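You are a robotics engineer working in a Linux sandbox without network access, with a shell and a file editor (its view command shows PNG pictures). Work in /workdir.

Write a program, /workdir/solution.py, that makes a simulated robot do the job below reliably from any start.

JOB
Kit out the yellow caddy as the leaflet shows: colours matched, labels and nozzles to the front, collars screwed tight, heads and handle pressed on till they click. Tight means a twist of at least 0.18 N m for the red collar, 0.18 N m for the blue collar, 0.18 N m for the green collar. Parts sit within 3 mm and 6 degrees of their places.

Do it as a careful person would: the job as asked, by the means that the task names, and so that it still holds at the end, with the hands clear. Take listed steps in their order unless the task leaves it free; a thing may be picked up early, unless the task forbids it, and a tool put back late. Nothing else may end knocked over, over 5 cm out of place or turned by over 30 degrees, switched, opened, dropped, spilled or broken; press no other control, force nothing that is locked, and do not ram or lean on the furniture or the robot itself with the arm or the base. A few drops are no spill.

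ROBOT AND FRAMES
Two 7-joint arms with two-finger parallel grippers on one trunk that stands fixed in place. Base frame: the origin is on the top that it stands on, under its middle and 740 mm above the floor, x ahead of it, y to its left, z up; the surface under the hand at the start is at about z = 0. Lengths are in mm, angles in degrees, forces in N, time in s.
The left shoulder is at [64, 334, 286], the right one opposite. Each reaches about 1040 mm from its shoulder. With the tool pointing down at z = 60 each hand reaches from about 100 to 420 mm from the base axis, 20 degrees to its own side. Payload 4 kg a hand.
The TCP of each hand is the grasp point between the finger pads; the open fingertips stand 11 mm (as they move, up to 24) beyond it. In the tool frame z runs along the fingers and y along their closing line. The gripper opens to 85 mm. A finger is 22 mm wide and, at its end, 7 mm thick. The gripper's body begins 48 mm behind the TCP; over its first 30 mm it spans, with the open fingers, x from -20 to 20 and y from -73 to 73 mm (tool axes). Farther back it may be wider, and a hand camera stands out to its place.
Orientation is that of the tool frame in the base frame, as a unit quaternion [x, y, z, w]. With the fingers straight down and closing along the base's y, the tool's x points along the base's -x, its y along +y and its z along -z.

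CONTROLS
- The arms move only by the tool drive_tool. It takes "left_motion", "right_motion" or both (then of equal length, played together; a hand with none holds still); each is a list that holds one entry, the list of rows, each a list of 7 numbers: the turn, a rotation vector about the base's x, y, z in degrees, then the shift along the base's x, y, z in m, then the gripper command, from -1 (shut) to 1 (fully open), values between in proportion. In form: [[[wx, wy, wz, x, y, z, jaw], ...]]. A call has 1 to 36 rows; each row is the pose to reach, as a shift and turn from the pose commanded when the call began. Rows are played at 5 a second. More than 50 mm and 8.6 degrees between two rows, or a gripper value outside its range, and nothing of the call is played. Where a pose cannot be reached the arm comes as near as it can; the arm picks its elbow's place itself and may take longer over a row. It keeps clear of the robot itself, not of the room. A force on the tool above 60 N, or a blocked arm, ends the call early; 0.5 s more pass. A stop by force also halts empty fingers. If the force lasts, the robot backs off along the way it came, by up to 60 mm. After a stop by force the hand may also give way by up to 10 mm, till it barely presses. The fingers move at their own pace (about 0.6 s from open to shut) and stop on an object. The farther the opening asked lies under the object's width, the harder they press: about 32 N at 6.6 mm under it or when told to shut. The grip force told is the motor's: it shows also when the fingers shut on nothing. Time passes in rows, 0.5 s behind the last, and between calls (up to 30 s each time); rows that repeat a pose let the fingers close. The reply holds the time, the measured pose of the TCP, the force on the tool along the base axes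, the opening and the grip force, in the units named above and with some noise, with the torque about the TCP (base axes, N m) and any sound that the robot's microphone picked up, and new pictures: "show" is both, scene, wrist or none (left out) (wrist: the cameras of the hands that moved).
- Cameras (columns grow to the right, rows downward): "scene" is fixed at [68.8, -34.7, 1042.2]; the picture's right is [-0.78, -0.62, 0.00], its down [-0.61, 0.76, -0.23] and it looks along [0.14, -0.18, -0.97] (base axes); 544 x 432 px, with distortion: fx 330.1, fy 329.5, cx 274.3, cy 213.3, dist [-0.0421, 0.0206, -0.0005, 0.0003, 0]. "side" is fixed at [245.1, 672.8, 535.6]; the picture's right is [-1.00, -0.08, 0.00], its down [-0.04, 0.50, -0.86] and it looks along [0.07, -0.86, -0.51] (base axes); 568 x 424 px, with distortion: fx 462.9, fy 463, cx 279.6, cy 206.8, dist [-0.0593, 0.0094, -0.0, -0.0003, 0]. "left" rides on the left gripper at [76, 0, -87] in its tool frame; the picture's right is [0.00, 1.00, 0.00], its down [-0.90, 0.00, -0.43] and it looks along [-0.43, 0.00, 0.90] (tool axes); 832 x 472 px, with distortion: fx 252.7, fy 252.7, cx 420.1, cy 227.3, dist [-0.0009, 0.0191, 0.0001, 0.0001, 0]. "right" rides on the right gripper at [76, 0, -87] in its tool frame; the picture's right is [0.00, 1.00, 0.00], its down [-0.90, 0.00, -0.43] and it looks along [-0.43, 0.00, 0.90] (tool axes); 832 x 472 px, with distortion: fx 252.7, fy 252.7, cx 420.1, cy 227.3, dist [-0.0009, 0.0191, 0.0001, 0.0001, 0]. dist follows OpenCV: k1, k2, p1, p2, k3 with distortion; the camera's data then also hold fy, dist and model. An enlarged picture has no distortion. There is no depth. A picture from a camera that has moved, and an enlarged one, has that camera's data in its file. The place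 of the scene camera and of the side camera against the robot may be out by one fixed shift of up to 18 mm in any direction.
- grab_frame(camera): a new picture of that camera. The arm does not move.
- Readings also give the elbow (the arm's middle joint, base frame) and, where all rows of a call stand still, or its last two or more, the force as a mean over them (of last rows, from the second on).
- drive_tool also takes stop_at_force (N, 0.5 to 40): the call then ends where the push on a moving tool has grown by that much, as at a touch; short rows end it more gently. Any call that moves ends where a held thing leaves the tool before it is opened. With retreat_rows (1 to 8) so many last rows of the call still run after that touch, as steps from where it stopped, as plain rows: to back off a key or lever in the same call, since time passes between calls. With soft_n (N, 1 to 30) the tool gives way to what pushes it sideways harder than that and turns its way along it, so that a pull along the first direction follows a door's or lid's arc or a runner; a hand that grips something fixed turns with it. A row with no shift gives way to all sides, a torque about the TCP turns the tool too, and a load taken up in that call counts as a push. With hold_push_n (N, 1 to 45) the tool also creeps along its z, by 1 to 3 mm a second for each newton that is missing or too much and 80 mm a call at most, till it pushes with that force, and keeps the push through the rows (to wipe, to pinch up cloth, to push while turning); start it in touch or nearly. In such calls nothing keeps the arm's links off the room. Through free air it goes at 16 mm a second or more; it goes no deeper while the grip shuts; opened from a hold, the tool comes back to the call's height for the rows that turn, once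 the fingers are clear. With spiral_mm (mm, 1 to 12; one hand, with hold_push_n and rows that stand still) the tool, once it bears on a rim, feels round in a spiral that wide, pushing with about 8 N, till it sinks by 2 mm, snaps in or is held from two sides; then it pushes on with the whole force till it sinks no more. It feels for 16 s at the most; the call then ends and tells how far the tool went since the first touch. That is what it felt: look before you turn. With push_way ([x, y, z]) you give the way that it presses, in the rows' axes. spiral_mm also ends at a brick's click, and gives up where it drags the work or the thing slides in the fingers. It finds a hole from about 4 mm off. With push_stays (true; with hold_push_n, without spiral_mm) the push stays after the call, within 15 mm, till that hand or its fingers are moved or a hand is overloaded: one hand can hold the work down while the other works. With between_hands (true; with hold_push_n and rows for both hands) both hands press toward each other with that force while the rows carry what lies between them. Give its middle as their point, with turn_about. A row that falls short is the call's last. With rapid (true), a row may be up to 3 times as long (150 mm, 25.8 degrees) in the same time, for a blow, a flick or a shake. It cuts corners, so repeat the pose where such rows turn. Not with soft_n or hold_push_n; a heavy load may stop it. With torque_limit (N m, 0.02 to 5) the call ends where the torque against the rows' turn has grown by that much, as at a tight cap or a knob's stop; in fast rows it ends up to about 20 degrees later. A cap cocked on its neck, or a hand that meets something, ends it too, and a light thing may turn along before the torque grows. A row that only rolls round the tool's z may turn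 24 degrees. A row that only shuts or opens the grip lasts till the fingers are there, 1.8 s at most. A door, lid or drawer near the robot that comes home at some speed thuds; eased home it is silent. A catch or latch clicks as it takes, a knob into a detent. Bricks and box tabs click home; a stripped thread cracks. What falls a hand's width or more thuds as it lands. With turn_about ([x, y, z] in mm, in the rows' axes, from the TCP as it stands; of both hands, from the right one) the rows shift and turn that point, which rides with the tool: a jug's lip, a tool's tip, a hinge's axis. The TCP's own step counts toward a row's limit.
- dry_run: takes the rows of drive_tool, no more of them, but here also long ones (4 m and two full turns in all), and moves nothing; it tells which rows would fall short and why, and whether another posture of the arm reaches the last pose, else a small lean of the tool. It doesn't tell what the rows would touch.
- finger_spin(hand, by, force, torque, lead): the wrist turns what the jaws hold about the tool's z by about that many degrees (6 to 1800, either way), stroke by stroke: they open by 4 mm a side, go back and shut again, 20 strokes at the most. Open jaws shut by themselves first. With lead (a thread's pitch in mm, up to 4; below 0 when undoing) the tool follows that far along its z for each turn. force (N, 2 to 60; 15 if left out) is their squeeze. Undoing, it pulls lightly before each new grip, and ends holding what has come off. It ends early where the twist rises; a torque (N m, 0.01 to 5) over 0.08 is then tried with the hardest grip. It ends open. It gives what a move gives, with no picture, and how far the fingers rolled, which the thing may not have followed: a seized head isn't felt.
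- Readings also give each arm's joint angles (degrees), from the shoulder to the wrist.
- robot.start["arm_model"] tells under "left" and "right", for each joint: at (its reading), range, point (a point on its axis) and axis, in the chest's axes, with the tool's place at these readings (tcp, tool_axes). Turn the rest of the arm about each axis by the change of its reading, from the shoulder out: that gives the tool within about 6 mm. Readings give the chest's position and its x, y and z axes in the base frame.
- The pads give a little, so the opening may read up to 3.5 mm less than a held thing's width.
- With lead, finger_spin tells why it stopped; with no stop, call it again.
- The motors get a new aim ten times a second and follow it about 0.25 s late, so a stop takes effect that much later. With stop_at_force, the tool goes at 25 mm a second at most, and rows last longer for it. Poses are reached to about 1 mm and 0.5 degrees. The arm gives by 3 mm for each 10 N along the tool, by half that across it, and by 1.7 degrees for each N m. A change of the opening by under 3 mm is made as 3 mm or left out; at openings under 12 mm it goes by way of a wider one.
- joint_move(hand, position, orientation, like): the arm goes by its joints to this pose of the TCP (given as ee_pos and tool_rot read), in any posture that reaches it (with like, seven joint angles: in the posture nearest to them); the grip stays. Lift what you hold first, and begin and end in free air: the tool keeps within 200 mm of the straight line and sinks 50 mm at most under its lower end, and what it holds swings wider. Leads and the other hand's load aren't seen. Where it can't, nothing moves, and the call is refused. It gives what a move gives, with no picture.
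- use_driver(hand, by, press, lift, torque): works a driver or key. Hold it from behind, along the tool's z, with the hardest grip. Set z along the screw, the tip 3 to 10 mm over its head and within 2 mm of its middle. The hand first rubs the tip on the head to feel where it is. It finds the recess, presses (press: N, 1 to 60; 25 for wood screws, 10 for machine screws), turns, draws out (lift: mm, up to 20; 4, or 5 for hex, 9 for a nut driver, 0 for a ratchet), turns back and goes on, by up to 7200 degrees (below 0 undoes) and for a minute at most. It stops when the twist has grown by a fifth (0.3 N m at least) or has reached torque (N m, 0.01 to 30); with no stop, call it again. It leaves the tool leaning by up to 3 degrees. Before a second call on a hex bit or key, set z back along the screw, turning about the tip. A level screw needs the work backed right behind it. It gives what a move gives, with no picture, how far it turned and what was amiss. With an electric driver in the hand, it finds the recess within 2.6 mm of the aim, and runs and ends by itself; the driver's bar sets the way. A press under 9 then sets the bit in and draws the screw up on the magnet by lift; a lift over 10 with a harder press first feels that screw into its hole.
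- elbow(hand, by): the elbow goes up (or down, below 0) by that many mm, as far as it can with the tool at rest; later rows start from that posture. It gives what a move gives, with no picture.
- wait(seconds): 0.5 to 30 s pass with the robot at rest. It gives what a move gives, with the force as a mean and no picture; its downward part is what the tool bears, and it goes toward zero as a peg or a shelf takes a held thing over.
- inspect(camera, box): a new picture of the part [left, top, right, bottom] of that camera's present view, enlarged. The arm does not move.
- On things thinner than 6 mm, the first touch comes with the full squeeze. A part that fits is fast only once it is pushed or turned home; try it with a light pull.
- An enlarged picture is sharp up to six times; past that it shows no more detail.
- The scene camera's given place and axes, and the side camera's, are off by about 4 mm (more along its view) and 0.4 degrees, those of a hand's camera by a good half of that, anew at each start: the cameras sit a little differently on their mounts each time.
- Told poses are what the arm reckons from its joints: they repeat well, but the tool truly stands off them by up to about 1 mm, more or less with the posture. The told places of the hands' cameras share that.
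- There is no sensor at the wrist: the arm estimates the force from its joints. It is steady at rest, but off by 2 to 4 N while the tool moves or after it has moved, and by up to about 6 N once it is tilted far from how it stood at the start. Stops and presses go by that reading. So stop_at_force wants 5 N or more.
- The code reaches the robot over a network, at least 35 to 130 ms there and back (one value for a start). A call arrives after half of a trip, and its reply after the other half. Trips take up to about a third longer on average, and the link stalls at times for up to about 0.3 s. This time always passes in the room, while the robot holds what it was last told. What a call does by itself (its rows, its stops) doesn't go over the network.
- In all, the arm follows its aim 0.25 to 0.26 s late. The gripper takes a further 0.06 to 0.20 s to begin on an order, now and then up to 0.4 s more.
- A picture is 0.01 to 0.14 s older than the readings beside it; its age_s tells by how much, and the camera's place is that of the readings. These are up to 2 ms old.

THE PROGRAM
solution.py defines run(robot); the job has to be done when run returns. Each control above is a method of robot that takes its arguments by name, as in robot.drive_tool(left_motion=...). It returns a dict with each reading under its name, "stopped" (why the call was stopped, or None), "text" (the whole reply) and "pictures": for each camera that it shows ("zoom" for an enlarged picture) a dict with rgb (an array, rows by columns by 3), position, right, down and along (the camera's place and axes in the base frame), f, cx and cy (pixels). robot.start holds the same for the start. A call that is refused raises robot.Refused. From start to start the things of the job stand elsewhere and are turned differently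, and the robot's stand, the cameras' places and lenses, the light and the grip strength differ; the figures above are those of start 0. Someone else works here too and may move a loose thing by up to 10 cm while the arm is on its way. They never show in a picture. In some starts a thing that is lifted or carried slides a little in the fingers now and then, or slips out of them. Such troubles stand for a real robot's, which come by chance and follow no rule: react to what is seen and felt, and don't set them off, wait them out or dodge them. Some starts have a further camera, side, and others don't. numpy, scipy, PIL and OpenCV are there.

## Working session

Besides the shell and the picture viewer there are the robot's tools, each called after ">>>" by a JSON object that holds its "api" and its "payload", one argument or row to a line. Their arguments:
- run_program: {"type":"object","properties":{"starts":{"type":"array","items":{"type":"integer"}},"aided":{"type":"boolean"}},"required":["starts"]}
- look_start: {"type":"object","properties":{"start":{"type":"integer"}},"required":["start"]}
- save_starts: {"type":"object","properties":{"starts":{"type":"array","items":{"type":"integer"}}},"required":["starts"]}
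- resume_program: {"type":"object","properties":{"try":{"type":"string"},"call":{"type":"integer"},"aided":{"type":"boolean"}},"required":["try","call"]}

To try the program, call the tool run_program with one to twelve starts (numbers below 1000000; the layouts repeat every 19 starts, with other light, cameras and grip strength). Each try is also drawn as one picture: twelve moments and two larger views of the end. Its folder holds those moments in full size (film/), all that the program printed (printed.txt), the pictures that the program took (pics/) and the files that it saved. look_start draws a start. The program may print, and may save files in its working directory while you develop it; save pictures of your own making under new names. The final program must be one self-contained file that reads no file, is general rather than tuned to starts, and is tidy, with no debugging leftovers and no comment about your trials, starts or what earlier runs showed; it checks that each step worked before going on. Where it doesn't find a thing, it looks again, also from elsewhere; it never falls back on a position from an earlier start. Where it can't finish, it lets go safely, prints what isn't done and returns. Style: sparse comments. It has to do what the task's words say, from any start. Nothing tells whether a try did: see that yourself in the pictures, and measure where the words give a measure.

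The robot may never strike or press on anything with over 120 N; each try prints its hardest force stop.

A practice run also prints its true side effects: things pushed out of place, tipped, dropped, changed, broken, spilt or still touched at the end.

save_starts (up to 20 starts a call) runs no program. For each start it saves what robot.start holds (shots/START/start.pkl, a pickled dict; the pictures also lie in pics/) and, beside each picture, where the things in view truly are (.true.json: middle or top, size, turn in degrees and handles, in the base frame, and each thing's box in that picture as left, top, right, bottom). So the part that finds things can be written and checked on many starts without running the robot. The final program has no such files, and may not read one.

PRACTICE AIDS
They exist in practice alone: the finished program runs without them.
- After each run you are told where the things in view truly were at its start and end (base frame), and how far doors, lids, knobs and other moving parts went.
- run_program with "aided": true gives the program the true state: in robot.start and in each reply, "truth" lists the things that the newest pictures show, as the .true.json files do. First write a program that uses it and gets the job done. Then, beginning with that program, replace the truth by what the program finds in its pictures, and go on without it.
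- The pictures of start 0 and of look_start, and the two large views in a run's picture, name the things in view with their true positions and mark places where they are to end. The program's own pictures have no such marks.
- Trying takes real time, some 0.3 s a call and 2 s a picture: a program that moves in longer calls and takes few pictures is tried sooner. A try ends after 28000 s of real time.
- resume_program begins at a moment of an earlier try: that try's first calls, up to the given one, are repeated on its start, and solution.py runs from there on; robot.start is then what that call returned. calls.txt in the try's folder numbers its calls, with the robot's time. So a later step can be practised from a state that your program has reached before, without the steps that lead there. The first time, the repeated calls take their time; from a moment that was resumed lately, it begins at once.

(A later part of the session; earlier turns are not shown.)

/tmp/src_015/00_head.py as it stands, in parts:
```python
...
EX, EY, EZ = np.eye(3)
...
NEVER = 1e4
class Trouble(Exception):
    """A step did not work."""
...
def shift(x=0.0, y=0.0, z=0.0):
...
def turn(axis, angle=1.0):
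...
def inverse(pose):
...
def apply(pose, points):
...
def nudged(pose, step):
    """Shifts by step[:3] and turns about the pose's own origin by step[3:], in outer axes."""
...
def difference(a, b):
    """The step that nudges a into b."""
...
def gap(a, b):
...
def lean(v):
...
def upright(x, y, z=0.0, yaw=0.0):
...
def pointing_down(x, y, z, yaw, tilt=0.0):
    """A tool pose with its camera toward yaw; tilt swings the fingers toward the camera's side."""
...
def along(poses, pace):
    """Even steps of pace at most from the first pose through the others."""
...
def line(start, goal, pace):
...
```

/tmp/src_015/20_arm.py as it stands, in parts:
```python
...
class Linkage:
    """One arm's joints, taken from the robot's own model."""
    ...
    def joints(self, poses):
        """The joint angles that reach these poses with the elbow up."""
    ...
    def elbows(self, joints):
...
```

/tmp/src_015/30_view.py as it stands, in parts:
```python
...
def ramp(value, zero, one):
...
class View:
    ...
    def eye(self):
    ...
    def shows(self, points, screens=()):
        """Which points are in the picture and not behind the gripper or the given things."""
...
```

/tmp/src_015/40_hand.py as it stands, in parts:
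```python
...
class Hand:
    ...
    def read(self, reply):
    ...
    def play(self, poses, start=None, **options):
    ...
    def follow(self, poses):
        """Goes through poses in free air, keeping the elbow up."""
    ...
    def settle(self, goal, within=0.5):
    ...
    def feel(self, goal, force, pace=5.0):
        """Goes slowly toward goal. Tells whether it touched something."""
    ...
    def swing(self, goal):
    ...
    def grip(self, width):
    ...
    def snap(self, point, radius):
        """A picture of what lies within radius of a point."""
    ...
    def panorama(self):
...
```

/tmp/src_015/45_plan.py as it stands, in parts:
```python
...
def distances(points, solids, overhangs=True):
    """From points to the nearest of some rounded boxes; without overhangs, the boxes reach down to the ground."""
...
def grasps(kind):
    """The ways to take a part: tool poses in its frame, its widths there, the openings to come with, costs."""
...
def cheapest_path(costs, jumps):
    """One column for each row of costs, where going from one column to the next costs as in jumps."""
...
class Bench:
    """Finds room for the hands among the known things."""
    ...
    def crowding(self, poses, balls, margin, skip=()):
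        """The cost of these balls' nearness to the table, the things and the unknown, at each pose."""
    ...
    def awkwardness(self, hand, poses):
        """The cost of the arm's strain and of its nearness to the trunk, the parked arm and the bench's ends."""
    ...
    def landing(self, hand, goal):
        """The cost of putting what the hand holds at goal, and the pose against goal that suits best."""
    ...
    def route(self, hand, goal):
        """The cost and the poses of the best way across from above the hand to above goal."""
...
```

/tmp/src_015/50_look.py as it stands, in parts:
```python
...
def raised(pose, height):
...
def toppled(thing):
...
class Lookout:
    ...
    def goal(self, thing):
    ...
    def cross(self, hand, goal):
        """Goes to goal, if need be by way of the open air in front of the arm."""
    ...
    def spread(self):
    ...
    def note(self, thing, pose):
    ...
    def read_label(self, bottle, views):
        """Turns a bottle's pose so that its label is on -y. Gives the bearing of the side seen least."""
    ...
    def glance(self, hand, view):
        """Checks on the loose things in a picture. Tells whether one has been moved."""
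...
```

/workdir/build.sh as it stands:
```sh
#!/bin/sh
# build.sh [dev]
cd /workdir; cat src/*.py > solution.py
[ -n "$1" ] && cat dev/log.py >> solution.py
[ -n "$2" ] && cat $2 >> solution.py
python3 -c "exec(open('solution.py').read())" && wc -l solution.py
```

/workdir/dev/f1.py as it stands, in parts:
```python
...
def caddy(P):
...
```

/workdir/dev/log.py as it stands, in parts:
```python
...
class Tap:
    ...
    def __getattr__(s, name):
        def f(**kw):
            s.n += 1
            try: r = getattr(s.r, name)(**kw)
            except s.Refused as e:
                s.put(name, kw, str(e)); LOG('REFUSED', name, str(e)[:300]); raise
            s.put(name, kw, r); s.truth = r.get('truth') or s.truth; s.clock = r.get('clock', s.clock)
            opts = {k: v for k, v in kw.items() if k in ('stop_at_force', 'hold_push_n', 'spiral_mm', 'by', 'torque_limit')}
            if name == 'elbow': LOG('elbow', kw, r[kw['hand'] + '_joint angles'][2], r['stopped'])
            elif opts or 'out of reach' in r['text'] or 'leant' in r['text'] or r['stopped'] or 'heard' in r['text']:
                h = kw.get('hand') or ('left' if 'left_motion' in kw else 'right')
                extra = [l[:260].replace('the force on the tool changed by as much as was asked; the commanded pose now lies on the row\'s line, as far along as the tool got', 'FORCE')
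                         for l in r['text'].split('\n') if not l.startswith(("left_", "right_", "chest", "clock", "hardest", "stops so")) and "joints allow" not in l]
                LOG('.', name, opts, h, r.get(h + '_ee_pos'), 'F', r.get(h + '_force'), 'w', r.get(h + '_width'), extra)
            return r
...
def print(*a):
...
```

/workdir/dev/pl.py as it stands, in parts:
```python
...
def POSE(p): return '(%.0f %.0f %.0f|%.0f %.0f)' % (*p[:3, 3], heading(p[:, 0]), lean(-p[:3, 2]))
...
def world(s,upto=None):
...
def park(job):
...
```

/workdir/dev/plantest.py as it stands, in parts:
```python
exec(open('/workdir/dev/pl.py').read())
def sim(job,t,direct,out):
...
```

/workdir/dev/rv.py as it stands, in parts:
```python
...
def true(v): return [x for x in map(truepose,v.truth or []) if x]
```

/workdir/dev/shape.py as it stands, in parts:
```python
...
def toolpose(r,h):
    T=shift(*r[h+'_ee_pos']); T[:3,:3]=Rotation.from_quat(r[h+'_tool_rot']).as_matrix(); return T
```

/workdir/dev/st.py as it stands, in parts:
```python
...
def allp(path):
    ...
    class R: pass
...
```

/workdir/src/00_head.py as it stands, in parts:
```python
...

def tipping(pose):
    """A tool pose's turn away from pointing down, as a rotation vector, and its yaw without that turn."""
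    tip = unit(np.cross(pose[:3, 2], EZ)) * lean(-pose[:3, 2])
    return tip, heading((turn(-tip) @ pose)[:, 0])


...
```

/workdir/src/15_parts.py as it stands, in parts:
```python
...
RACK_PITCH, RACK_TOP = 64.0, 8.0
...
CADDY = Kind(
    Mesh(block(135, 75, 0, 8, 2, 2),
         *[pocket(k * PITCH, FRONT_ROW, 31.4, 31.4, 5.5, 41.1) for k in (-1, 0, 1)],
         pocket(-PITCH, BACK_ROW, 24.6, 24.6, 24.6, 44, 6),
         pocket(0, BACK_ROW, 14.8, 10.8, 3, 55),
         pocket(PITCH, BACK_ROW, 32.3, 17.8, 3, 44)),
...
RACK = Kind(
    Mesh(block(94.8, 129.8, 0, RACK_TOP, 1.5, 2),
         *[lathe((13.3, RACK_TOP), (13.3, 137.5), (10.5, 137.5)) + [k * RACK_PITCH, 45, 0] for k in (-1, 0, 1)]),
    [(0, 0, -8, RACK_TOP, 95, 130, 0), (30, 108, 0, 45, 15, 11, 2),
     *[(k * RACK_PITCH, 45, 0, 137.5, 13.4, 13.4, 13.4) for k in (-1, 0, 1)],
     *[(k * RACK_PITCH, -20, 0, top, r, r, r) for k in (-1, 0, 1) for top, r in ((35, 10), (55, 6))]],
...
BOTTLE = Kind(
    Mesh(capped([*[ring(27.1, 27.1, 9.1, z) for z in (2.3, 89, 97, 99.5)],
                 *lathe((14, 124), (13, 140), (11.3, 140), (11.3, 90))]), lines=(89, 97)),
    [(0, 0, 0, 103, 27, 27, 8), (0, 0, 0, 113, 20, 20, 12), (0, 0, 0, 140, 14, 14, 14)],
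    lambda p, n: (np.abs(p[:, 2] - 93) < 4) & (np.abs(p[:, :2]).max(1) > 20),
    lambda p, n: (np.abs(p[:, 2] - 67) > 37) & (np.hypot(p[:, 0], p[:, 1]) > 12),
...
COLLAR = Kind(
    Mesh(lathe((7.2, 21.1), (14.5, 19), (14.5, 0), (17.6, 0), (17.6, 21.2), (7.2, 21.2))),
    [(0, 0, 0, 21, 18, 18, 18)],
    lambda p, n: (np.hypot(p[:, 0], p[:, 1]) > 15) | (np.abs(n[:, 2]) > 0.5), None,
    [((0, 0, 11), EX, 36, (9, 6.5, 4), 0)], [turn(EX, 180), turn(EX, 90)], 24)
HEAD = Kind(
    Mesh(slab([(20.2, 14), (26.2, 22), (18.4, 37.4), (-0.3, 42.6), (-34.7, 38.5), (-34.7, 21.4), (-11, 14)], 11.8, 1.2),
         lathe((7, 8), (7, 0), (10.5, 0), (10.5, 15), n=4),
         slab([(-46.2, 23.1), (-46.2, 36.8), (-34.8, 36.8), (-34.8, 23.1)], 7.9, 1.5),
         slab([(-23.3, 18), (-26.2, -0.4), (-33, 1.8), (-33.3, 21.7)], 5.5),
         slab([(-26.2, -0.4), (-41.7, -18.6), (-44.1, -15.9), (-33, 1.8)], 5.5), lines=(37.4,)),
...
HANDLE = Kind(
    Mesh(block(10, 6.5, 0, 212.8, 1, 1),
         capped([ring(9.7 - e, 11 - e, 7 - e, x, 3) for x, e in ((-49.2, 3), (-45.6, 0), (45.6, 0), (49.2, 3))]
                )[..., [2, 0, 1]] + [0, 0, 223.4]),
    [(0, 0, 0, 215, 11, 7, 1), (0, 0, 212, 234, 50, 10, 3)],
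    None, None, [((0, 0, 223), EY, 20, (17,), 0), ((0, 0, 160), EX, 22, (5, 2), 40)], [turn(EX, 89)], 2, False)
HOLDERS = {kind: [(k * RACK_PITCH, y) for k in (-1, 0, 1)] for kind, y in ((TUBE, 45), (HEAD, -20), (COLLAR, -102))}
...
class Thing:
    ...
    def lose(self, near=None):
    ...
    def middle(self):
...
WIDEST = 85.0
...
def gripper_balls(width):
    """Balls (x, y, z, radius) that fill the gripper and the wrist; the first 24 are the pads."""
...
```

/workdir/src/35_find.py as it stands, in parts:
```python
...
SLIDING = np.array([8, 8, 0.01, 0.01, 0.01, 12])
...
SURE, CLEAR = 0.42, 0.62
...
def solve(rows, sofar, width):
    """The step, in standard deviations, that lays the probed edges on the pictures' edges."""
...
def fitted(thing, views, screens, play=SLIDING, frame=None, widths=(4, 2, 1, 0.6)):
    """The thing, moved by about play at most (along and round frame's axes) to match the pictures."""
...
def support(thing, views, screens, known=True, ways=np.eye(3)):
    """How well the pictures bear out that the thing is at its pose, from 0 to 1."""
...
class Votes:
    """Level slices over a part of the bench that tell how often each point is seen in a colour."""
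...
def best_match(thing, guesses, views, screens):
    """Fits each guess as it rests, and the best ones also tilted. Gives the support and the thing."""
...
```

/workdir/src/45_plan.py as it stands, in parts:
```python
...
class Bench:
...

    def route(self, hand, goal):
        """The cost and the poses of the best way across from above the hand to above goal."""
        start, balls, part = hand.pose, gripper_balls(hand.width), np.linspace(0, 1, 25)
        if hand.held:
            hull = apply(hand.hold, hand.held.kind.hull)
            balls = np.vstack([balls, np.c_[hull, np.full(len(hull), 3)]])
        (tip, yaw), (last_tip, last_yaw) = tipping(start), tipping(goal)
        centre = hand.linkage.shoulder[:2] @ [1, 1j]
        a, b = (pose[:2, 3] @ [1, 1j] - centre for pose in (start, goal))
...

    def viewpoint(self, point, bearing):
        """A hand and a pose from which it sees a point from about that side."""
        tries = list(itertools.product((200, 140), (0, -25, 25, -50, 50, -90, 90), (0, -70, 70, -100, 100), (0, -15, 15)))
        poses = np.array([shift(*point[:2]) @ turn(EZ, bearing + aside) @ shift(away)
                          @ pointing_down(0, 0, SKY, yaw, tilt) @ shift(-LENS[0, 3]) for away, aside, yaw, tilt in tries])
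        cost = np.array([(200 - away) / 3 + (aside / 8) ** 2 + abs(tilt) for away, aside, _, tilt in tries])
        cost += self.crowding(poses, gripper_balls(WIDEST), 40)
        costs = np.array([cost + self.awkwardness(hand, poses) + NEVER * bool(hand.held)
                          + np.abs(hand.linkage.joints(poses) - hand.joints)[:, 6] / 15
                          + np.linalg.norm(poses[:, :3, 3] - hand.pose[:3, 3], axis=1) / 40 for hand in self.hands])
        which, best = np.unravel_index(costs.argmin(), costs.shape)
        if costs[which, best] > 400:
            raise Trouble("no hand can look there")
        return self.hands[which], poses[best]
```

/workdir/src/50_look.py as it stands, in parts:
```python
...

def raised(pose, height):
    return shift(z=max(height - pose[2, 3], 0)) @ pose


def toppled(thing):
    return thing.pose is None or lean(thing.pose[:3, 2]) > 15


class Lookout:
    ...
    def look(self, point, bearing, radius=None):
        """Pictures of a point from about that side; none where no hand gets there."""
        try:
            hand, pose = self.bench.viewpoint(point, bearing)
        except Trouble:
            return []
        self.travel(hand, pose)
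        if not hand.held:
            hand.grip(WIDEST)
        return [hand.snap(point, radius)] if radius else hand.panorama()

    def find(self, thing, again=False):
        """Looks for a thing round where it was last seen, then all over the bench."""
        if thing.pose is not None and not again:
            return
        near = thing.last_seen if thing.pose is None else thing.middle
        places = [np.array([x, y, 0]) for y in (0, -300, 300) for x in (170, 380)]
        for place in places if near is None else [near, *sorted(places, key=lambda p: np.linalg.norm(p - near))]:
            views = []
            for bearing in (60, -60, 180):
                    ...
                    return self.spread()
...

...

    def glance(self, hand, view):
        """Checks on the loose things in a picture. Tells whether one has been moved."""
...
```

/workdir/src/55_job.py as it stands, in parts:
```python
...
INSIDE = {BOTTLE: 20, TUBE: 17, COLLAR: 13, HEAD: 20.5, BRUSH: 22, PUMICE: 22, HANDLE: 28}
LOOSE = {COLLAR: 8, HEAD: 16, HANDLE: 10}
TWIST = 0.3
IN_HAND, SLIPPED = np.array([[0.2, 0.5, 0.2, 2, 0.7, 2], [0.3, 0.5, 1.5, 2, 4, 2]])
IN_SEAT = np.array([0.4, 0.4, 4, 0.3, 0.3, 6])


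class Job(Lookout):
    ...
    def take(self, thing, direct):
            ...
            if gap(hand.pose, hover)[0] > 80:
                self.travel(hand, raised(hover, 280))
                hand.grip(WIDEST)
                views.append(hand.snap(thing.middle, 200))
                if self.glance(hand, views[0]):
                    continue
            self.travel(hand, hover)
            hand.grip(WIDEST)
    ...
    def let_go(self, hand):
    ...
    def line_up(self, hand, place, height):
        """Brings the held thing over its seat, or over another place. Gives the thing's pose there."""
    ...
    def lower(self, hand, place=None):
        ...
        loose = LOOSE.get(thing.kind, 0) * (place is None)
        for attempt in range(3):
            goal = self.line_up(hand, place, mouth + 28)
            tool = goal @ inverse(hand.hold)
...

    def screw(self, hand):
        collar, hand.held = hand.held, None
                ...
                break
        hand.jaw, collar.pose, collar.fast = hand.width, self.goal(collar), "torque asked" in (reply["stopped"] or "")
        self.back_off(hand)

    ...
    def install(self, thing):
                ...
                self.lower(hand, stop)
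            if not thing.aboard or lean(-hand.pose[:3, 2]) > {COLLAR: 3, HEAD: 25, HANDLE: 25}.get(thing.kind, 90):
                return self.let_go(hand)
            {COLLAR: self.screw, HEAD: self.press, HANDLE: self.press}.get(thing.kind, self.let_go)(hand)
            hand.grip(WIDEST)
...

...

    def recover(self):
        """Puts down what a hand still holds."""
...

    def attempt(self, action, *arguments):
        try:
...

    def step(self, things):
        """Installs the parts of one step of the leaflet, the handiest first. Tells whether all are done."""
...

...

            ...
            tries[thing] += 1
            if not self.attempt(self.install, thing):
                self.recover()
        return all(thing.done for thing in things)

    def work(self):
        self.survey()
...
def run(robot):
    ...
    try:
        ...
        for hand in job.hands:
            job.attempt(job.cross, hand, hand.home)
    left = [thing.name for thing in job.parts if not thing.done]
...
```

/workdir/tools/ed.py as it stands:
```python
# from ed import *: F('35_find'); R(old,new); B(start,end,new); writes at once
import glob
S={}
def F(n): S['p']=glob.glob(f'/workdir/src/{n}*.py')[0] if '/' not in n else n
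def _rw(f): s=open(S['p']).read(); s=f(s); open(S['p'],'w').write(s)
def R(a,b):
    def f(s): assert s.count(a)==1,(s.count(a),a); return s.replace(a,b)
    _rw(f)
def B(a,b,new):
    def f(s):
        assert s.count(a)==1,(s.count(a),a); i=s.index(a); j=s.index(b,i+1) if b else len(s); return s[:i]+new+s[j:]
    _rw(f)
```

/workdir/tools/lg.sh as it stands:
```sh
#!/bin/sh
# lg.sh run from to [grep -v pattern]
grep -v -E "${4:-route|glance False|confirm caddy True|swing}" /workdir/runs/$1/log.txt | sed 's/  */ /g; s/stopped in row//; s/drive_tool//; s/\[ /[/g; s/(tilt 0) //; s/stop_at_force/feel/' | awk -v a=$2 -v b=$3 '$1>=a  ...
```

```bash
cd /workdir && export OMP_NUM_THREADS=1 OPENBLAS_NUM_THREADS=1; PYTHONPATH=tools python3 - <<'E'
from ed import *
F('55')
R("abs(change[4]) / 200","(change[4] / 60) ** 2")
E
cat > dev/kin2.py <<'E'
# differential model of the real arm
def fk(L,q):
    T=np.eye(4); J=np.zeros((6,7)); P=[];A=[]
    for p,a,x in zip(L.points,L.axes,q):
        P.append(T[:3,:3]@p+T[:3,3]); A.append(T[:3,:3]@a); M=turn(a,x); M[:3,3]=p-M[:3,:3]@p; T=T@M
    T=T@L.tool; P=np.array(P);A=np.array(A)
    J[:3]=np.radians(np.cross(A,T[:3,3]-P)).T; J[3:]=A.T
    return T,J,L.elbows(np.array(q)[None])[0]
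W=np.r_[[1e-3]*3,[np.pi/180]*3]*180/np.pi
def reach(L,q,goal):
    q=np.array(q,float)
    for i in range(25):
        T,J,_=fk(L,q); e=difference(T,goal)
        if np.abs(e).max()<.1: break
        J=J*W[:,None]; e=e*W; free=np.ones(7)
        for k in range(2):
            d=(J*free).T@np.linalg.solve((J*free)@J.T+1e-4*np.eye(6),e); free*=~(((q>=L.high)&(d>0))|((q<=L.low)&(d<0)))
            if free.all(): break
        q=np.clip(q+d*min(1,3/np.abs(d).max()),L.low,L.high)
    return q
def lift_elbow(L,q,by):
    q=np.array(q,float); T,J,e0=fk(L,q); z=e0[2]
    for i in range(200):
        n=np.linalg.svd(fk(L,q)[1])[2][-1]*3; c=[q+n,q-n]; c=[x for x in c if (x<L.high).all() and (x>L.low).all()]
        if not c: break
        zs=L.elbows(np.array(c))[:,2]
        if zs.max()<z+.3 or z>e0[2]+by: break
        q=reach(L,c[zs.argmax()],T); z=zs.max()
    return q
E
cat > /tmp/t.py <<'E'
exec(open('/workdir/dev/st.py').read()); exec(open('/workdir/dev/kin2.py').read())
for run in sys.argv[1:]:
    q={};P={};E=[]
    for i,(n,kw,r) in enumerate(allp(f'runs/{run}/replies.pkl')):
        if not isinstance(r,dict): continue
        if i==0: L={h:Linkage(r['arm_model'][h],shift(*r['chest position'])) for h in('left','right')}
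        for h in L:
            if h+'_motion' in kw and len(kw)==1 and not r['stopped']:
                x=q[h]
                for row in kw[h+'_motion'][0]: x=reach(L[h],x,nudged(P[h],np.r_[np.array(row[3:6])*1000,row[:3]]))
                e=np.abs(x-r[h+'_joint angles']).max(); E.append(e)
                if e>8: print(i,h,len(kw[h+'_motion'][0]),np.round(q[h]),x.round(),np.round(r[h+'_joint angles']),'reach' in r['text'])
            if n=='elbow' and kw['hand']==h and i<380: print(i,'elbow',round(kw['by']),np.round(q[h][:3]),lift_elbow(L[h],q[h],kw['by'])[:3].round(),np.round(r[h+'_joint angles'][:3]))
            if h+'_joint angles' in r: q[h]=r[h+'_joint angles']; P[h]=toolpose(r,h)
    print(run,np.percentile(E,[50,90,99]))
E
python3 /tmp/t.py 015_start41 015_start53 | sed 's/  */ /g; s/\. / /g'
```

```text
58 left 11 [ -5 4 11 82 2 103 16.] [ 24 12 -4 99 1 70 -94.] [ 45 11 21 99 -4 70 -88.] False
182 left 9 [ 53 26 -11 62 -3 94 -81.] [ 73 66 -0 2 -16 111 -97.] [ 72 65 -10 2 -6 111 -97.] True
247 elbow 46 [ 10 29 -66.] [48 16 -9.] [ 33 18 -28.]
289 right 13 [ -4 4 -26 111 -3 76 67.] [ 63 -7 64 116 6 78 175.] [ -74 40 -109 113 29 91 132.] False
290 elbow 104 [ -74 40 -109.] [-91 9 -90.] [-91 8 -89.]
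294 right 17 [-54 1 -47 116 1 75 -80.] [ 14 12 25 131 -5 49 -170.] [ 45 19 66 132 -17 52 -152.] False
295 elbow 26 [45 19 66.] [23 13 36.] [31 14 45.]
343 elbow 20 [ 31 24 -38.] [53 19 -8.] [ 40 21 -26.]
373 right 10 [ 50 -4 14 113 1 71 -34.] [ 56 -12 -19 114 -4 78 -128.] [ 46 -13 -27 113 -6 78 -124.] False
015_start41 [ 0.32 1.66 18.01]
202 elbow 23 [ 50 34 -31.] [67 31 -2.] [ 58 32 -16.]
225 elbow 23 [ 49 39 -29.] [64 36 -2.] [ 55 38 -19.]
290 elbow 19 [30 19 46.] [14 16 26.] [22 17 36.]
346 right 13 [ 52 -16 26 136 34 38 -52.] [118 -94 19 145 60 117 -85.] [ 50 -40 46 145 49 44 -39.] True
347 elbow 91 [ 50 -40 46.] [ 50 -40 46.] [ -9 -19 24.]
351 elbow 52 [-124 -36 -30.] [-66 -25 -7.] [-79 -26 -14.]
353 elbow 27 [-85 -27 -22.] [-43 -22 -8.] [-58 -24 -14.]
355 elbow 157 [-87 -49 -66.] [-101 -7 -127.] [ -89 -10 -112.]
359 elbow 42 [-111 -33 -128.] [-141 -25 -169.] [-132 -26 -158.]
365 elbow 19 [-129 -30 -152.] [-144 -28 -172.] [-135 -29 -160.]
366 right 14 [-135 -29 -160 132 12 30 -115.] [-138 -17 -171 109 9 62 -57.] [-121 -19 -149 108 1 62 -48.] False
367 right 14 [-121 -19 -149 108 1 62 -48.] [-126 -38 -175 71 -1 74 34.] [-113 -40 -150 70 -17 77 45.] False
368 elbow 24 [-113 -40 -150.] [-125 -38 -174.] [-120 -38 -164.]
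369 right 14 [-120 -38 -164 71 -8 75 39.] [-119 -59 -175 59 -5 63 64.] [-110 -61 -152 59 -27 66 76.] False
370 elbow 27 [-110 -61 -152.] [-118 -59 -173.] [-116 -59 -168.]
377 elbow 30 [-108 -58 -148.] [-119 -55 -175.] [-116 -56 -166.]
378 right 13 [-116 -56 -166 58 -13 67 68.] [-120 -15 -155 105 -6 61 72.] [-105 -18 -135 104 -14 62 79.] False
379 elbow 20 [-105 -18 -135.] [-124 -14 -160.] [-115 -16 -148.]
387 left 14 [ 36 11 -21 89 -2 68 -91.] [ 74 54 -10 34 16 66 -146.] [ 46 52 -86 49 69 92 -152.] True
389 left 10 [ 46 52 -86 50 69 92 -153.] [ 24 43 -98 58 56 106 -147.] [ 46 52 -86 50 69 92 -153.] True
391 left 10 [ 46 52 -86 50 69 92 -153.] [ 24 43 -98 58 56 106 -147.] [ 46 52 -86 50 69 92 -153.] True
393 left 10 [ 46 52 -86 50 69 92 -153.] [ 24 43 -98 58 56 106 -147.] [ 46 52 -86 50 69 92 -153.] True
395 left 10 [ 46 52 -86 50 69 92 -153.] [ 24 43 -98 58 56 106 -147.] [ 46 52 -86 50 69 92 -153.] True
397 left 10 [ 46 52 -86 50 69 92 -153.] [ 24 43 -98 58 56 106 -147.] [ 46 52 -86 50 69 92 -153.] True
399 left 10 [ 46 52 -86 50 69 92 -153.] [ 24 43 -98 58 56 106 -147.] [ 46 52 -86 50 69 92 -153.] True
401 left 10 [ 46 52 -86 50 69 92 -153.] [ 24 43 -98 58 56 106 -147.] [ 46 52 -86 50 69 92 -153.] True
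403 left 10 [ 46 52 -86 50 69 92 -153.] [ 24 43 -98 58 56 106 -147.] [ 46 52 -86 50 69 92 -153.] True
405 left 10 [ 46 52 -86 50 69 92 -153.] [ 24 43 -98 58 56 106 -147.] [ 46 52 -86 50 69 92 -153.] True
407 left 10 [ 46 52 -86 50 69 92 -153.] [ 24 43 -98 58 56 106 -147.] [ 46 52 -86 50 69 92 -153.] True
409 left 10 [ 46 52 -86 50 69 92 -153.] [ 24 43 -98 58 56 106 -147.] [ 46 52 -86 50 69 92 -153.] True
411 left 14 [ 46 52 -86 50 69 92 -153.] [ -2 48 -117 84 49 102 -132.] [ 46 52 -86 50 69 92 -153.] True
015_start53 [ 0.35 2.81 44.17]
```

```bash
cd /workdir && export OMP_NUM_THREADS=1 OPENBLAS_NUM_THREADS=1; PYTHONPATH=tools python3 - <<'E'
from ed import *
F('20')
B("        cost = 20 * (ramp(spare",None,'''        cost = ramp(spare, np.array([30, 10, 1, 8, 1, 6, 40]), 0) ** 2 @ [20, 20, 0, 20, 0, 20, 50] + (joints[..., 4] / 25) ** 2
        return cost + (spare.min(-1) < 0) * (NEVER - 100 * spare.min(-1))
''')
F('40')
R('''        if self.held and self.width < 5:''','''        if self.held and (self.width < 5 or "left the tool" in (reply["stopped"] or "")):''')
B("    def follow(","    def settle(",'''    def follow(self, poses):
        """Goes through poses in free air, keeping the elbow up. Where it falls short, it goes back a little."""
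        trail = [self.pose]
        for part in np.array_split(np.array(poses), 1 + (len(poses) - 1) // 10):
            stopped = self.play(part, trail[-1])["stopped"]
            trail += list(part)
            if stopped or max(gap(self.pose, trail[-1])) > 8:
                self.snags.append(self.pose)
                reached = np.argmin([sum(gap(self.pose, pose)) for pose in trail])
                self.play(along([self.pose, *trail[reached::-1][:3]], 25)[:36])
                self.raise_elbow()
                raise Trouble(f"the {self.side} hand fell short" + (f" ({stopped})" if stopped else ""))
            self.raise_elbow()

    def raise_elbow(self):
        wanted = self.linkage.joints(self.pose[None])
        sag = np.linalg.norm(self.linkage.elbows(wanted) - self.elbow)
        # Raised across the point over the shoulder, the elbow would wind the arm up.
        if sag > (55 if wanted[0, 1] * np.sign(self.joints[1]) > 5 else 150):
            self.read(self.robot.elbow(hand=self.side, by=float(sag)))

''')
F('45')
R('''(other.home, [(0, 0, -370, -90, 60, 60, 60), (0, 0, -100, 30, 30, 80, 10), (60, 0, -185, -65, 50, 58, 20),
                               (-170, 0, -400, -230, 170, 60, 20)])]''','''(other.home, [(0, 0, -370, -90, 75, 75, 75), (0, 0, -100, 55, 60, 100, 30), (60, 0, -200, -50, 68, 75, 30),
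                               (-170, 0, -400, -220, 170, 70, 20)])]''')
R("range(0, 300, 20)])","range(-80, 300, 20)])")
R("""                         + grid[:, 2, 3] / 50 + min(abs(b - a) / 20, 8) * ramp(lowest, 180, 0))
                chosen = cheapest_path(costs.reshape(len(part), -1), jumps) + len(rises) * np.arange(len(part))
""","""                         + min(abs(b - a) / 20, 8) * ramp(lowest, 180, 0))
                chosen = cheapest_path(costs.reshape(len(part), -1) + detours, jumps) + len(rises) * np.arange(len(part))
""")
R("""        routes = []
""","""        detours, routes = np.maximum(rises[:, 2, 3] / 50, -rises[:, 2, 3] / 4), [(np.inf, None)]
        if self.awkwardness(hand, goal[None])[0] > NEVER + 500:
            return routes[0]
""")
R("key=lambda route: route[0], default=(np.inf, None))","key=lambda route: route[0])")
R('''        """Poses in which a thing could be set down on the freest parts of the table."""
''','''        """Poses in which a thing could be set down: in the tray's free holders and on the freest parts of the table."""
        yield from self.holders(thing)
''')
R("    def stops(",'''    def holders(self, thing):
        others = self.others(thing)
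        poses = [rack.pose @ shift(*place, RACK_TOP) @ thing.kind.rests[0]
                 for rack in others if rack.kind is RACK for place in HOLDERS.get(thing.kind, ())]
        return [pose for pose in poses if all(gap(pose, other.pose)[0] > 15 for other in others)]

    def stops(''')
F('50')
B("        elif self.rack.pose is not None:","        if near is not None and","")
R("        guesses = []\n","        guesses = self.bench.holders(thing)\n")
R("""        if max(gap(other.pose, other.home)) > 15:
            self.cross(other, other.home)
""","""        self.park(other)
        if abs(hand.joints[2]) > 100 and not hand.held:
            self.park(hand)
""")
R("    def travel(",'''    def park(self, hand):
        if max(gap(hand.pose, hand.home)) > 15:
            self.cross(hand, hand.home)
        if abs(hand.joints[2]) > 60:
            hand.swing(hand.home)

    def travel(''')
F('35')
B("    votes = Votes(views, thing.colour","    return best_match(thing, [pose",'''    """Tries a thing's rests all over an area: on the table, and on the plates of the tray and the caddy."""
    votes, plates, guesses = Votes(views, thing.colour, others, low, high), [o for o in others if not o.kind.grips], []
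    for rest, floor in itertools.product(thing.kind.rests, (0, RACK_TOP) if thing.kind.grips else (0,)):
        for score, pose in votes.guesses(thing.kind, shift(z=floor) @ rest, 3):
            outside = min((np.abs(apply(inverse(plate.pose) @ pose, thing.kind.mesh.middle)) - plate.kind.mesh.high)[:2].max()
                          for plate in plates) if len(plates) > 1 else 0
            if outside < thing.kind.mesh.radius if floor else outside > -10:
                guesses.append((score, pose))
''')
E
grep -n "ramp\b" src/20_arm.py | head -2; python3 tools/calls.py 2>&1 | head -3; tools/lg.sh 015_start38 436 472 | head -40
```

```text
44:        cost = ramp(spare, np.array([30, 10, 1, 8, 1, 6, 40]), 0) ** 2 @ [20, 20, 0, 20, 0, 20, 50] + (joints[..., 4] / 25) ** 2
Traceback (most recent call last):
  File "/workdir/tools/calls.py", line 3, in <module>
    d,a,b=sys.argv[1],int(sys.argv[2]),int(sys.argv[3]); f=open('/workdir/runs/'+d+'/replies.pkl','rb'); word=sys.argv[4:]
437 take green head w 74.4 q [-135.2 -66.2 -146.9 79.7 -3. 77.7 -135.3] cpu 4
439 elbow {'hand': 'right', 'by': 41.52966558016533} -169.9 None
441 elbow {'hand': 'right', 'by': 26.303231333681424} -161.7 None
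443 elbow {'hand': 'right', 'by': 26.344016767472567} -163.9 None
444 check_hold green head at [241. -148.8 221.5] yaw -89 lean 1.8 ERR [-0. 1.2 0.5] 2.3 (tilt 3) sup 0.76 [0.6 -0.1 0.3 0.9 0.9 -0.7]
445 confirm caddy False at [287. -55.8 27.6] yaw -88 lean 0.0 ERR [-2. 0.2 -1.4] -0.3 sup 0.23
445 confirm green collar True at [252.4 -149.7 145.9] yaw -88 lean 0.2 ERR [-0.6 -0.7 -0.1] -0.0 sup 0.82
448 .  {'feel': 7} right [242.1, -142.8, 216.7] F [-1.8, 0.7, 0.3] w 74.4 [' 4 (right hand): FORCE']
450 elbow {'hand': 'right', 'by': 22.247974857116674} -159.9 None
451 check_hold green head at [242.3 -149.8 222.7] yaw -89 lean 0.5 ERR [-0.7 2.2 0.7] 2.5 (tilt 3) sup 0.76 [0.1 -0. -0. 0.1 0.2 0.1]
452 confirm caddy False at [287. -55.8 27.6] yaw -88 lean 0.0 ERR [-2. 0.2 -1.4] -0.3 sup 0.25
452 confirm green collar True at [252.6 -149.7 145.9] yaw -88 lean 0.2 ERR [-0.4 -0.7 -0.1] -0.0 sup 0.83
454 .  {'feel': 7} right [242.6, -142.9, 216.6] F [0.6, 0.9, 1.6] w 74.4 [' 4 (right hand): FORCE']
455 .  {'hold_push_n': 8, 'spiral_mm': 4} right [242.3, -141.8, 216.6] F [-0.5, -1.7, 8.8] w 74.4 ['the right tool went since the first touch: [-0.1, 0.8, 0.0]']
456 .  {'feel': 7} right [242.1, -142.1, 216.6] F [-1.2, 1.1, 0.1] w 74.4 [' 2 (right hand): FORCE']
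458 elbow {'hand': 'right', 'by': 25.685578781304457} -165.1 None
460 check_hold green head at [241.7 -149.5 222. ] yaw -89 lean 0.3 ERR [-0.3 2.5 0. ] 2.5 (tilt 3) sup 0.76 [0. 0. -0.1 0.1 0. 0. ]
461 confirm caddy False at [287. -55.8 27.6] yaw -88 lean 0.0 ERR [-2. 0.2 -1.4] -0.3 sup 0.15
461 confirm green collar True at [252.4 -149.5 145.9] yaw -88 lean 0.2 ERR [-0.6 -0.5 -0.1] -0.0 sup 0.82
464 .  {'feel': 7} right [241.9, -142.5, 216.6] F [-1.5, 0.0, 0.4] w 74.4 [' 4 (right hand): FORCE']
465 .  {'hold_push_n': 8, 'spiral_mm': 4} right [241.8, -142.4, 216.4] F [0.4, 0.5, 8.1] w 74.4 ['the right tool went since the first touch: [-0.1, 0.0, -0.1]']
466 .  {'feel': 7} right [242.0, -142.3, 216.5] F [-0.8, 0.6, -1.1] w 74.4 [' 2 (right hand): FORCE']
468 elbow {'hand': 'right', 'by': 23.7423776495757} -163.3 None
468 !! Setback: the green head does not go in
470 .  {} right [159.3, 132.0, 181.0] F [0.7, -0.6, -0.8] w 5.7 ['heard: thud', ' 8 (right hand): the held thing left the tool; the commanded pose is now the measured one']
470 !! Setback: the right hand fell short ( 8 (right hand): the held thing left the tool; the commanded pose is now the measured one)
471 .  {'feel': 7} right [159.5, 132.3, 25.2] F [0.5, -0.5, 1.4] w 0.0 [' 33 (right hand): FORCE']
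471 !! Setback: the green head slipped out
```

```bash
cd /workdir && export OMP_NUM_THREADS=1 OPENBLAS_NUM_THREADS=1; PYTHONPATH=tools python3 - <<'E'
from ed import *
F('45')
B("    def stops(","    def route(",'''    def spots(self, thing, count=3):
        """The freest places on the table."""
        spots = np.array([(x, y, 0.0) for x in range(140, 460, 20) for y in range(-500, 501, 20)])
        room = 25 - (spots[:, :2] @ self.fence[:, :2].T + self.fence[:, 2]).max(1)
        for other in self.others(thing):
            away = distances(apply(inverse(other.pose), spots), other.kind.solids)
            room = np.minimum(room, away - 30 * (other.kind is CADDY))
        for base in (np.zeros(3), *(hand.linkage.shoulder for hand in self.hands)):
            room = np.minimum(room, np.linalg.norm((spots - base)[:, :2], axis=1) - 110)
        for _ in range(count):
            spot = spots[room.argmax()]
            room[np.linalg.norm(spots - spot, axis=1) < 100] = -np.inf
            yield spot

    def stops(self, thing):
        """Poses in which a thing could be set down, on the tray or on the table."""
        yield from self.holders(thing)
        for spot, rest in itertools.product(self.spots(thing), thing.kind.rests[thing.kind.steady]):
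            for yaw in range(0, 360, 360 if thing.kind.round and abs(rest[2, 2]) > 0.99 else 30):
                pose = upright(*spot, yaw) @ shift(*-apply(rest, thing.kind.mesh.middle)[:2]) @ rest
                hull = apply(pose, thing.kind.hull)
                if all(distances(apply(inverse(o.pose), hull), o.kind.solids).min() > 12 for o in self.others(thing)):
                    yield pose

''')
F('50')
B("    def glance(",None,'''    def glance(self, hand, views):
        """Checks on the loose things in some pictures. Tells whether one has been moved."""
        moved, wider = False, functools.cache(lambda: views + hand.panorama() if len(views) == 1 else views)
        for thing in self.bench.others(self.rack, hand.held):
            others, hull = self.bench.others(thing), apply(thing.pose, thing.kind.hull)
            if thing.aboard or max(view.shows(hull, others).mean() for view in views) < 0.5:
                continue
            if support(fitted(thing, views, others, SLIDING / 4, widths=(2, 1)), views, others) < 0.85 * SURE:
                before = copy.copy(thing)
                if self.spot(thing, wider(), thing.middle, 140) and np.linalg.norm(thing.middle - before.middle) > 8:
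                    moved = True
                else:
                    vars(thing).update(vars(before))
        return moved
''')
R("""        if not hand.held:
            hand.grip(WIDEST)
        return [hand.snap(point, radius)] if radius else hand.panorama()
""","""        hand.grip(WIDEST)
        views = [hand.snap(point, radius)] if radius else hand.panorama()
        self.glance(hand, views)
        return views
""")
R("""        near = thing.last_seen if thing.pose is None else thing.middle
""","""        near = thing.last_seen if thing.pose is None else thing.middle
""")
F('55')
R("""                self.travel(hand, raised(hover, 280))
                hand.grip(WIDEST)
                views.append(hand.snap(thing.middle, 200))
                if self.glance(hand, views[0]):
""","""                self.travel(hand, self.bench.vantage(hand, hover))
                hand.grip(WIDEST)
                views.append(hand.snap(thing.middle, 200))
                if self.glance(hand, views):
""")
B("        for attempt in range(3):\n            goal = self.line_up","    def screw(",'''        inside = INSIDE[thing.kind] if place is None else 15
        for attempt, offsets in enumerate(PROBES[:3 if place is None else 2]):
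            goal = self.line_up(hand, place, mouth + 28 + 10 * attempt)
            tool = goal @ inverse(hand.hold)
            for offset in offsets:
                aim = shift(*turn(EZ, tipping(tool)[1])[:2, :2] @ offset) @ tool
                hand.settle(shift(z=mouth + 8) @ aim)
                hand.feel(shift(z=loose - 7) @ aim, 7, 2.5 if thing.kind is HEAD else 5)
                if hand.pose[2, 3] < tool[2, 3] + inside:
                    hand.hold = inverse(aim) @ goal
                    return self.note(thing, shift(z=loose) @ goal)
                hand.play([shift(z=5) @ hand.pose])
            hand.follow(line(hand.pose, raised(hand.pose, tool[2, 3] + mouth + 28), 10))
        raise Trouble(f"the {thing.name} does not go in")

''')
R("TWIST = 0.3\n","""TWIST = 0.3
# Offsets to try in three rounds. Most lie along the jaws' faces, where a part's place in them is least sure.
PROBES = ([(0, 0)], [(0, 0), (-2.2, 0), (2.2, 0), (0, -2), (0, 2)],
          [(-4.4, 0), (4.4, 0), (-2.6, -2.2), (2.6, -2.2), (-2.6, 2.2), (2.6, 2.2), (-6.6, 0), (6.6, 0)])
""")
R("""            if not thing.aboard or lean(-hand.pose[:3, 2]) > {COLLAR: 3, HEAD: 25, HANDLE: 25}.get(thing.kind, 90):
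                return self.let_go(hand)
""","""            most_tilt, most_off = {COLLAR: (3, 1.8), HEAD: (25, 99), HANDLE: (25, 99)}.get(thing.kind, (90, np.inf))
            off = np.hypot(*inverse(hand.hold)[:2, 3])
            if not thing.aboard or lean(-hand.pose[:3, 2]) > most_tilt or off > most_off:
                return self.let_go(hand)
""")
B("    def recover(","    def attempt(",'''    def put_down(self, hand):
        """Sets the held thing where it can rest; failing that, lowers it to the table just as it hangs."""
        thing = hand.held
        places = [(self.bench.landing(hand, place)[0], place) for place in (self.origin, *self.bench.stops(thing))]
        for spot, yaw in itertools.product(self.bench.spots(thing), range(0, 360, 90)):
            pose = pointing_down(*spot, yaw) @ hand.hold
            pose[2, 3] -= apply(pose, thing.kind.hull)[:, 2].min()
            places.append((NEVER / 2 + self.bench.landing(hand, pose)[0], pose))
        places.sort(key=lambda pair: pair[0])
        for cost, place in places[:2] + [pair for pair in places if pair[0] >= NEVER / 2][:3]:
            if not hand.held or self.attempt(self.lower, hand, place):
                break
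        if hand.held:
            self.let_go(hand)
            thing.lose()

    def recover(self):
        for hand in self.hands:
            if hand.held:
                self.attempt(self.let_go if hand.held.aboard else self.put_down, hand)

''')
R("""            if not self.attempt(self.install, thing):
                self.recover()
        return""","""            if not self.attempt(self.install, thing):
                self.recover()
                if thing.pose is not None and not thing.aboard and tries[thing] % 2:
                    thing.lose()
        return""")
R("job.attempt(job.cross, hand, hand.home)","job.attempt(job.park, hand)")
F('45')
R("    def viewpoint(",'''    def vantage(self, hand, hover):
        """A pose on the way to hover from which the hand sees more."""
        poses = np.array([raised(hover, 280), hover @ shift(z=-130), raised(hover, 200), hover])
        cost = self.awkwardness(hand, poses) + self.crowding(poses, gripper_balls(WIDEST), 15)
        return poses[np.argmin(cost + [lean(-hover[:3, 2]), 35, 60, 150])]

    def viewpoint(''')
F('50')
B("def raised(","def toppled(","")
F('00')
R("def tipping(",'''def raised(pose, height):
    return shift(z=max(height - pose[2, 3], 0)) @ pose


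def tipping(''')
E
./build.sh dev
```

```text
1796 solution.py
```

```bash
cd /workdir && export OMP_NUM_THREADS=1 OPENBLAS_NUM_THREADS=1; cat > dev/fake.py <<'E'
# kinematic fake robot with perfect perception.  fake.py full S...   |   fake.py drop word seed0 seed1
exec(open('/workdir/dev/pl.py').read()); exec(open('/workdir/dev/kin2.py').read())
import builtins,os
V=os.environ.get('V')
class Fake:
    class Refused(Exception): pass
    def __init__(s,job,rng=None):
        s.job,s.rng,s.n,s.notes,s.drop=job,rng,0,[],None; job.robot=s; s.q={}; s.sag=0; s.ymin=0; s.q3=0; s.el=0; s.takes=[]
        for h in job.hands: h.robot=s; s.q[h]=h.joints.copy(); h.width=85.
        s.true={t:t.pose for t in job.bench.things}; s.w={h:85. for h in job.hands}
    def reply(s,h,stopped=None):
        T,_,e=fk(h.linkage,s.q[h]); s.n+=1; k=h.side+'_'
        return {k+'ee_pos':T[:3,3],k+'tool_rot':Rotation.from_matrix(T[:3,:3]).as_quat(),k+'width':s.w[h],k+'joint angles':s.q[h],k+'elbow':e,'stopped':stopped,'text':'snap'}
    def drive_tool(s,**kw):
        h=s.job.left if 'left_motion' in kw else s.job.right; rows=kw[h.side+'_motion'][0]; P=fk(h.linkage,s.q[h])[0]; last=P; assert len(rows)<=36
        for r in rows:
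            G=nudged(P,np.r_[np.array(r[3:6])*1000,r[:3]]); d,a=gap(last,G); last=G
            if d>50 or a>8.6: s.notes.append('REFUSED'); raise s.Refused('step')
        for r in rows:
            G=nudged(P,np.r_[np.array(r[3:6])*1000,r[:3]]); s.q[h]=reach(h.linkage,s.q[h],G); T,_,e=fk(h.linkage,s.q[h])
            sag=np.linalg.norm(h.linkage.elbows(h.linkage.joints(T[None]))-e); s.sag=max(s.sag,sag); s.ymin=min(s.ymin,e[1]); s.q3=max(s.q3,abs(s.q[h][2]))
            if V=='2': builtins.print('     ',POSE(T),s.q[h].round(),round(sag))
            if max(gap(T,G))>6: s.notes.append('short '+h.side+POSE(G)+str(s.q[h].round())); break
        s.w[h]=(rows[-1][6]+1)/2*85
        if s.w[h]==0 and s.want: s.w[h]=s.want
        if V and len(rows)>2: builtins.print('   ',h.side,POSE(T),s.q[h].round(),round(sag))
        return s.reply(h)
    def elbow(s,hand,by): h=getattr(s.job,hand); s.q[h]=lift_elbow(h.linkage,s.q[h],by); s.el+=1; V and builtins.print('    elbow',s.q[h].round()); return s.reply(h)
    def joint_move(s,hand,like,position,orientation):
        h=getattr(s.job,hand); G=shift(*position); G[:3,:3]=Rotation.from_quat(orientation).as_matrix(); s.q[h]=reach(h.linkage,np.clip(like,h.linkage.low,h.linkage.high),G); s.notes.append('swing'); return s.reply(h)
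    def finger_spin(s,hand,**kw): return s.reply(getattr(s.job,hand),'torque asked')
def print(*a): FK.notes.append(' '.join(map(str,a)).replace('Setback: ','')); V and builtins.print('!!',*a)
Hand.enlarge=lambda s,*a:None
def _seen(s,t,*a): s.note(t,s.robot.true[t]); s.read_label(t,[]); return True
Job.spot=Job.confirm=_seen; Job.glance=Job.check_hold=lambda s,*a:False
def _ins(s,t,v): t.pose=s.robot.true[t]=shift(z=0 if t.fast else LOOSE[t.kind])@s.goal(t); return True
Job.inspect=_ins
def _lab(s,b,v):
    if b.kind is BOTTLE and not toppled(b): b.label_seen=True
Job.read_label=_lab
_feel=Hand.feel
Hand.feel=lambda s,g,*a:_feel(s,shift(z=7*bool(s.held))@g,*a)
_lg=Job.let_go
def lg(s,h,*a):
    if h.held: s.robot.true[h.held]=h.held.pose
    return _lg(s,h,*a)
Job.let_go=lg
_tr=Bench.transfer
def tr(s,t,*a):
    r=_tr(s,t,*a); FK.want=grasps(t.kind)[1][r[1]]
    x='%s%s w%.0f'%(r[0].side[0],POSE(r[2]),FK.want)+('' if r[3] is None else ' >(%.0f %.0f %.0f|%.0f)'%(*r[3][:3,3],lean(r[3][:3,2]))); FK.takes.append(x); V and builtins.print(t.name,x); return r
Bench.transfer=tr
def scatter(job,t,rng):
    a,b=t.middle[:2],job.goal(t)[:2,3]; u=rng.random()
    for k in range(5000):
        rests=t.kind.rests[(0 if t.kind is COLLAR else 1):]; rest=rests[rng.integers(len(rests))]; p=a+u*(b-a)+rng.normal(size=2)*(25+k/4)
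        pose=upright(*p,0,rng.random()*360)@shift(*-apply(rest,t.kind.mesh.middle)[:2])@rest
        if any((np.abs(apply(inverse(o.pose),[*p,0]))<o.kind.mesh.high)[:2].all() for o in(job.caddy,job.rack)): pose=shift(z=8)@pose
        hull=apply(pose,np.vstack([t.kind.hull,t.kind.tinted[:,:3]]))
        if hull[:,0].max()<480 and hull[:,0].min()>75 and hull[:,1].min()>job.bench.ground[:,1].min()-30 and np.hypot(hull[:,0]-60,abs(hull[:,1])-330).min()>50 and all(distances(apply(inverse(o.pose),hull),o.kind.solids).min()>-.3 for o in job.bench.others(t)): return pose
def dropcase(word,seed):
    rng=np.random.default_rng(seed); s=seed%19; names=[t.name for t in world(s)[0].parts if word in t.name]
    job,t=world(s,names[rng.integers(len(names))]); t.pose=scatter(job,t,rng); job.spread(); park(job); return job,t
def summary(): return 'n%d el%d sag%.0f y%.0f q3 %.0f'%(FK.n,FK.el,FK.sag,FK.ymin,FK.q3)
if len(sys.argv)>1 and sys.argv[1]=='full':
    for s in map(int,sys.argv[2:]):
        job,_=world(s); FK=Fake(job); job.survey=lambda:0; t0=time.time(); job.work()
        builtins.print(s,'%.0fs'%(time.time()-t0),summary(),[t.name for t in job.parts if not t.done],FK.notes[:4],flush=True)
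if len(sys.argv)>1 and sys.argv[1]=='drop':
    ok=[]
    for seed in range(int(sys.argv[3]),int(sys.argv[4])):
        job,t=dropcase(sys.argv[2],seed); FK=Fake(job); c=t.middle; job.step([t]); ok.append(t.done)
        if not t.done or FK.notes or len(FK.takes)>3: builtins.print(seed,t.name,c.round(),t.done,summary(),FK.takes[:3],list(dict.fromkeys(FK.notes))[:3],flush=True)
    builtins.print(sys.argv[2],sum(ok),'of',len(ok))
E
time (seq 0 18 | xargs -P2 -n1 python3 dev/fake.py full 2>&1 | cut -c1-300)
```

```text
1 31s n253 el10 sag101 y-341 q3 44 [] []
0 57s n341 el13 sag125 y-479 q3 70 [] []
2 43s n275 el8 sag112 y-443 q3 53 [] []
4 32s n271 el10 sag121 y-345 q3 61 [] []
3 51s n299 el7 sag131 y-451 q3 70 [] ['swing']
5 29s n272 el6 sag92 y-336 q3 69 [] []
6 46s n277 el8 sag79 y-440 q3 64 [] ['swing']
7 32s n263 el9 sag77 y-431 q3 54 [] []
8 38s n268 el4 sag68 y-358 q3 37 [] ['swing', 'there is no way for the left hand']
9 36s n262 el9 sag93 y-366 q3 56 [] []
10 35s n273 el7 sag71 y-403 q3 58 [] []
11 29s n248 el5 sag83 y-351 q3 52 [] []
12 28s n249 el10 sag102 y-388 q3 63 [] []
13 34s n260 el5 sag394 y-438 q3 119 [] []
15 58s n319 el8 sag91 y-467 q3 57 [] []
14 112s n153 el6 sag81 y-369 q3 70 ['blue collar', 'red head', 'blue head', 'green head', 'brush', 'pumice block', 'handle'] ['there is no room to take the blue collar', 'there is no room to take the blue collar', 'there is no room to take the blue collar', 'there is no room to take the blue collar'
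16 52s n246 el30 sag489 y-425 q3 126 ['red head', 'blue head', 'green head', 'brush', 'pumice block', 'handle'] ['short right(221 36 169|-41 0)[  30.   85. -121.  109.   74.  117.  175.]', 'short right(208 29 168|-35 0)[  32.   85. -122.  112.   72.  117.  175.]', 'short right(183 16 211|-35 0)[  32
17 44s n261 el5 sag73 y-375 q3 56 [] []
18 45s n257 el4 sag70 y-426 q3 43 [] []
real	7m4.605s
user	13m34.408s
sys	0m16.048s
```

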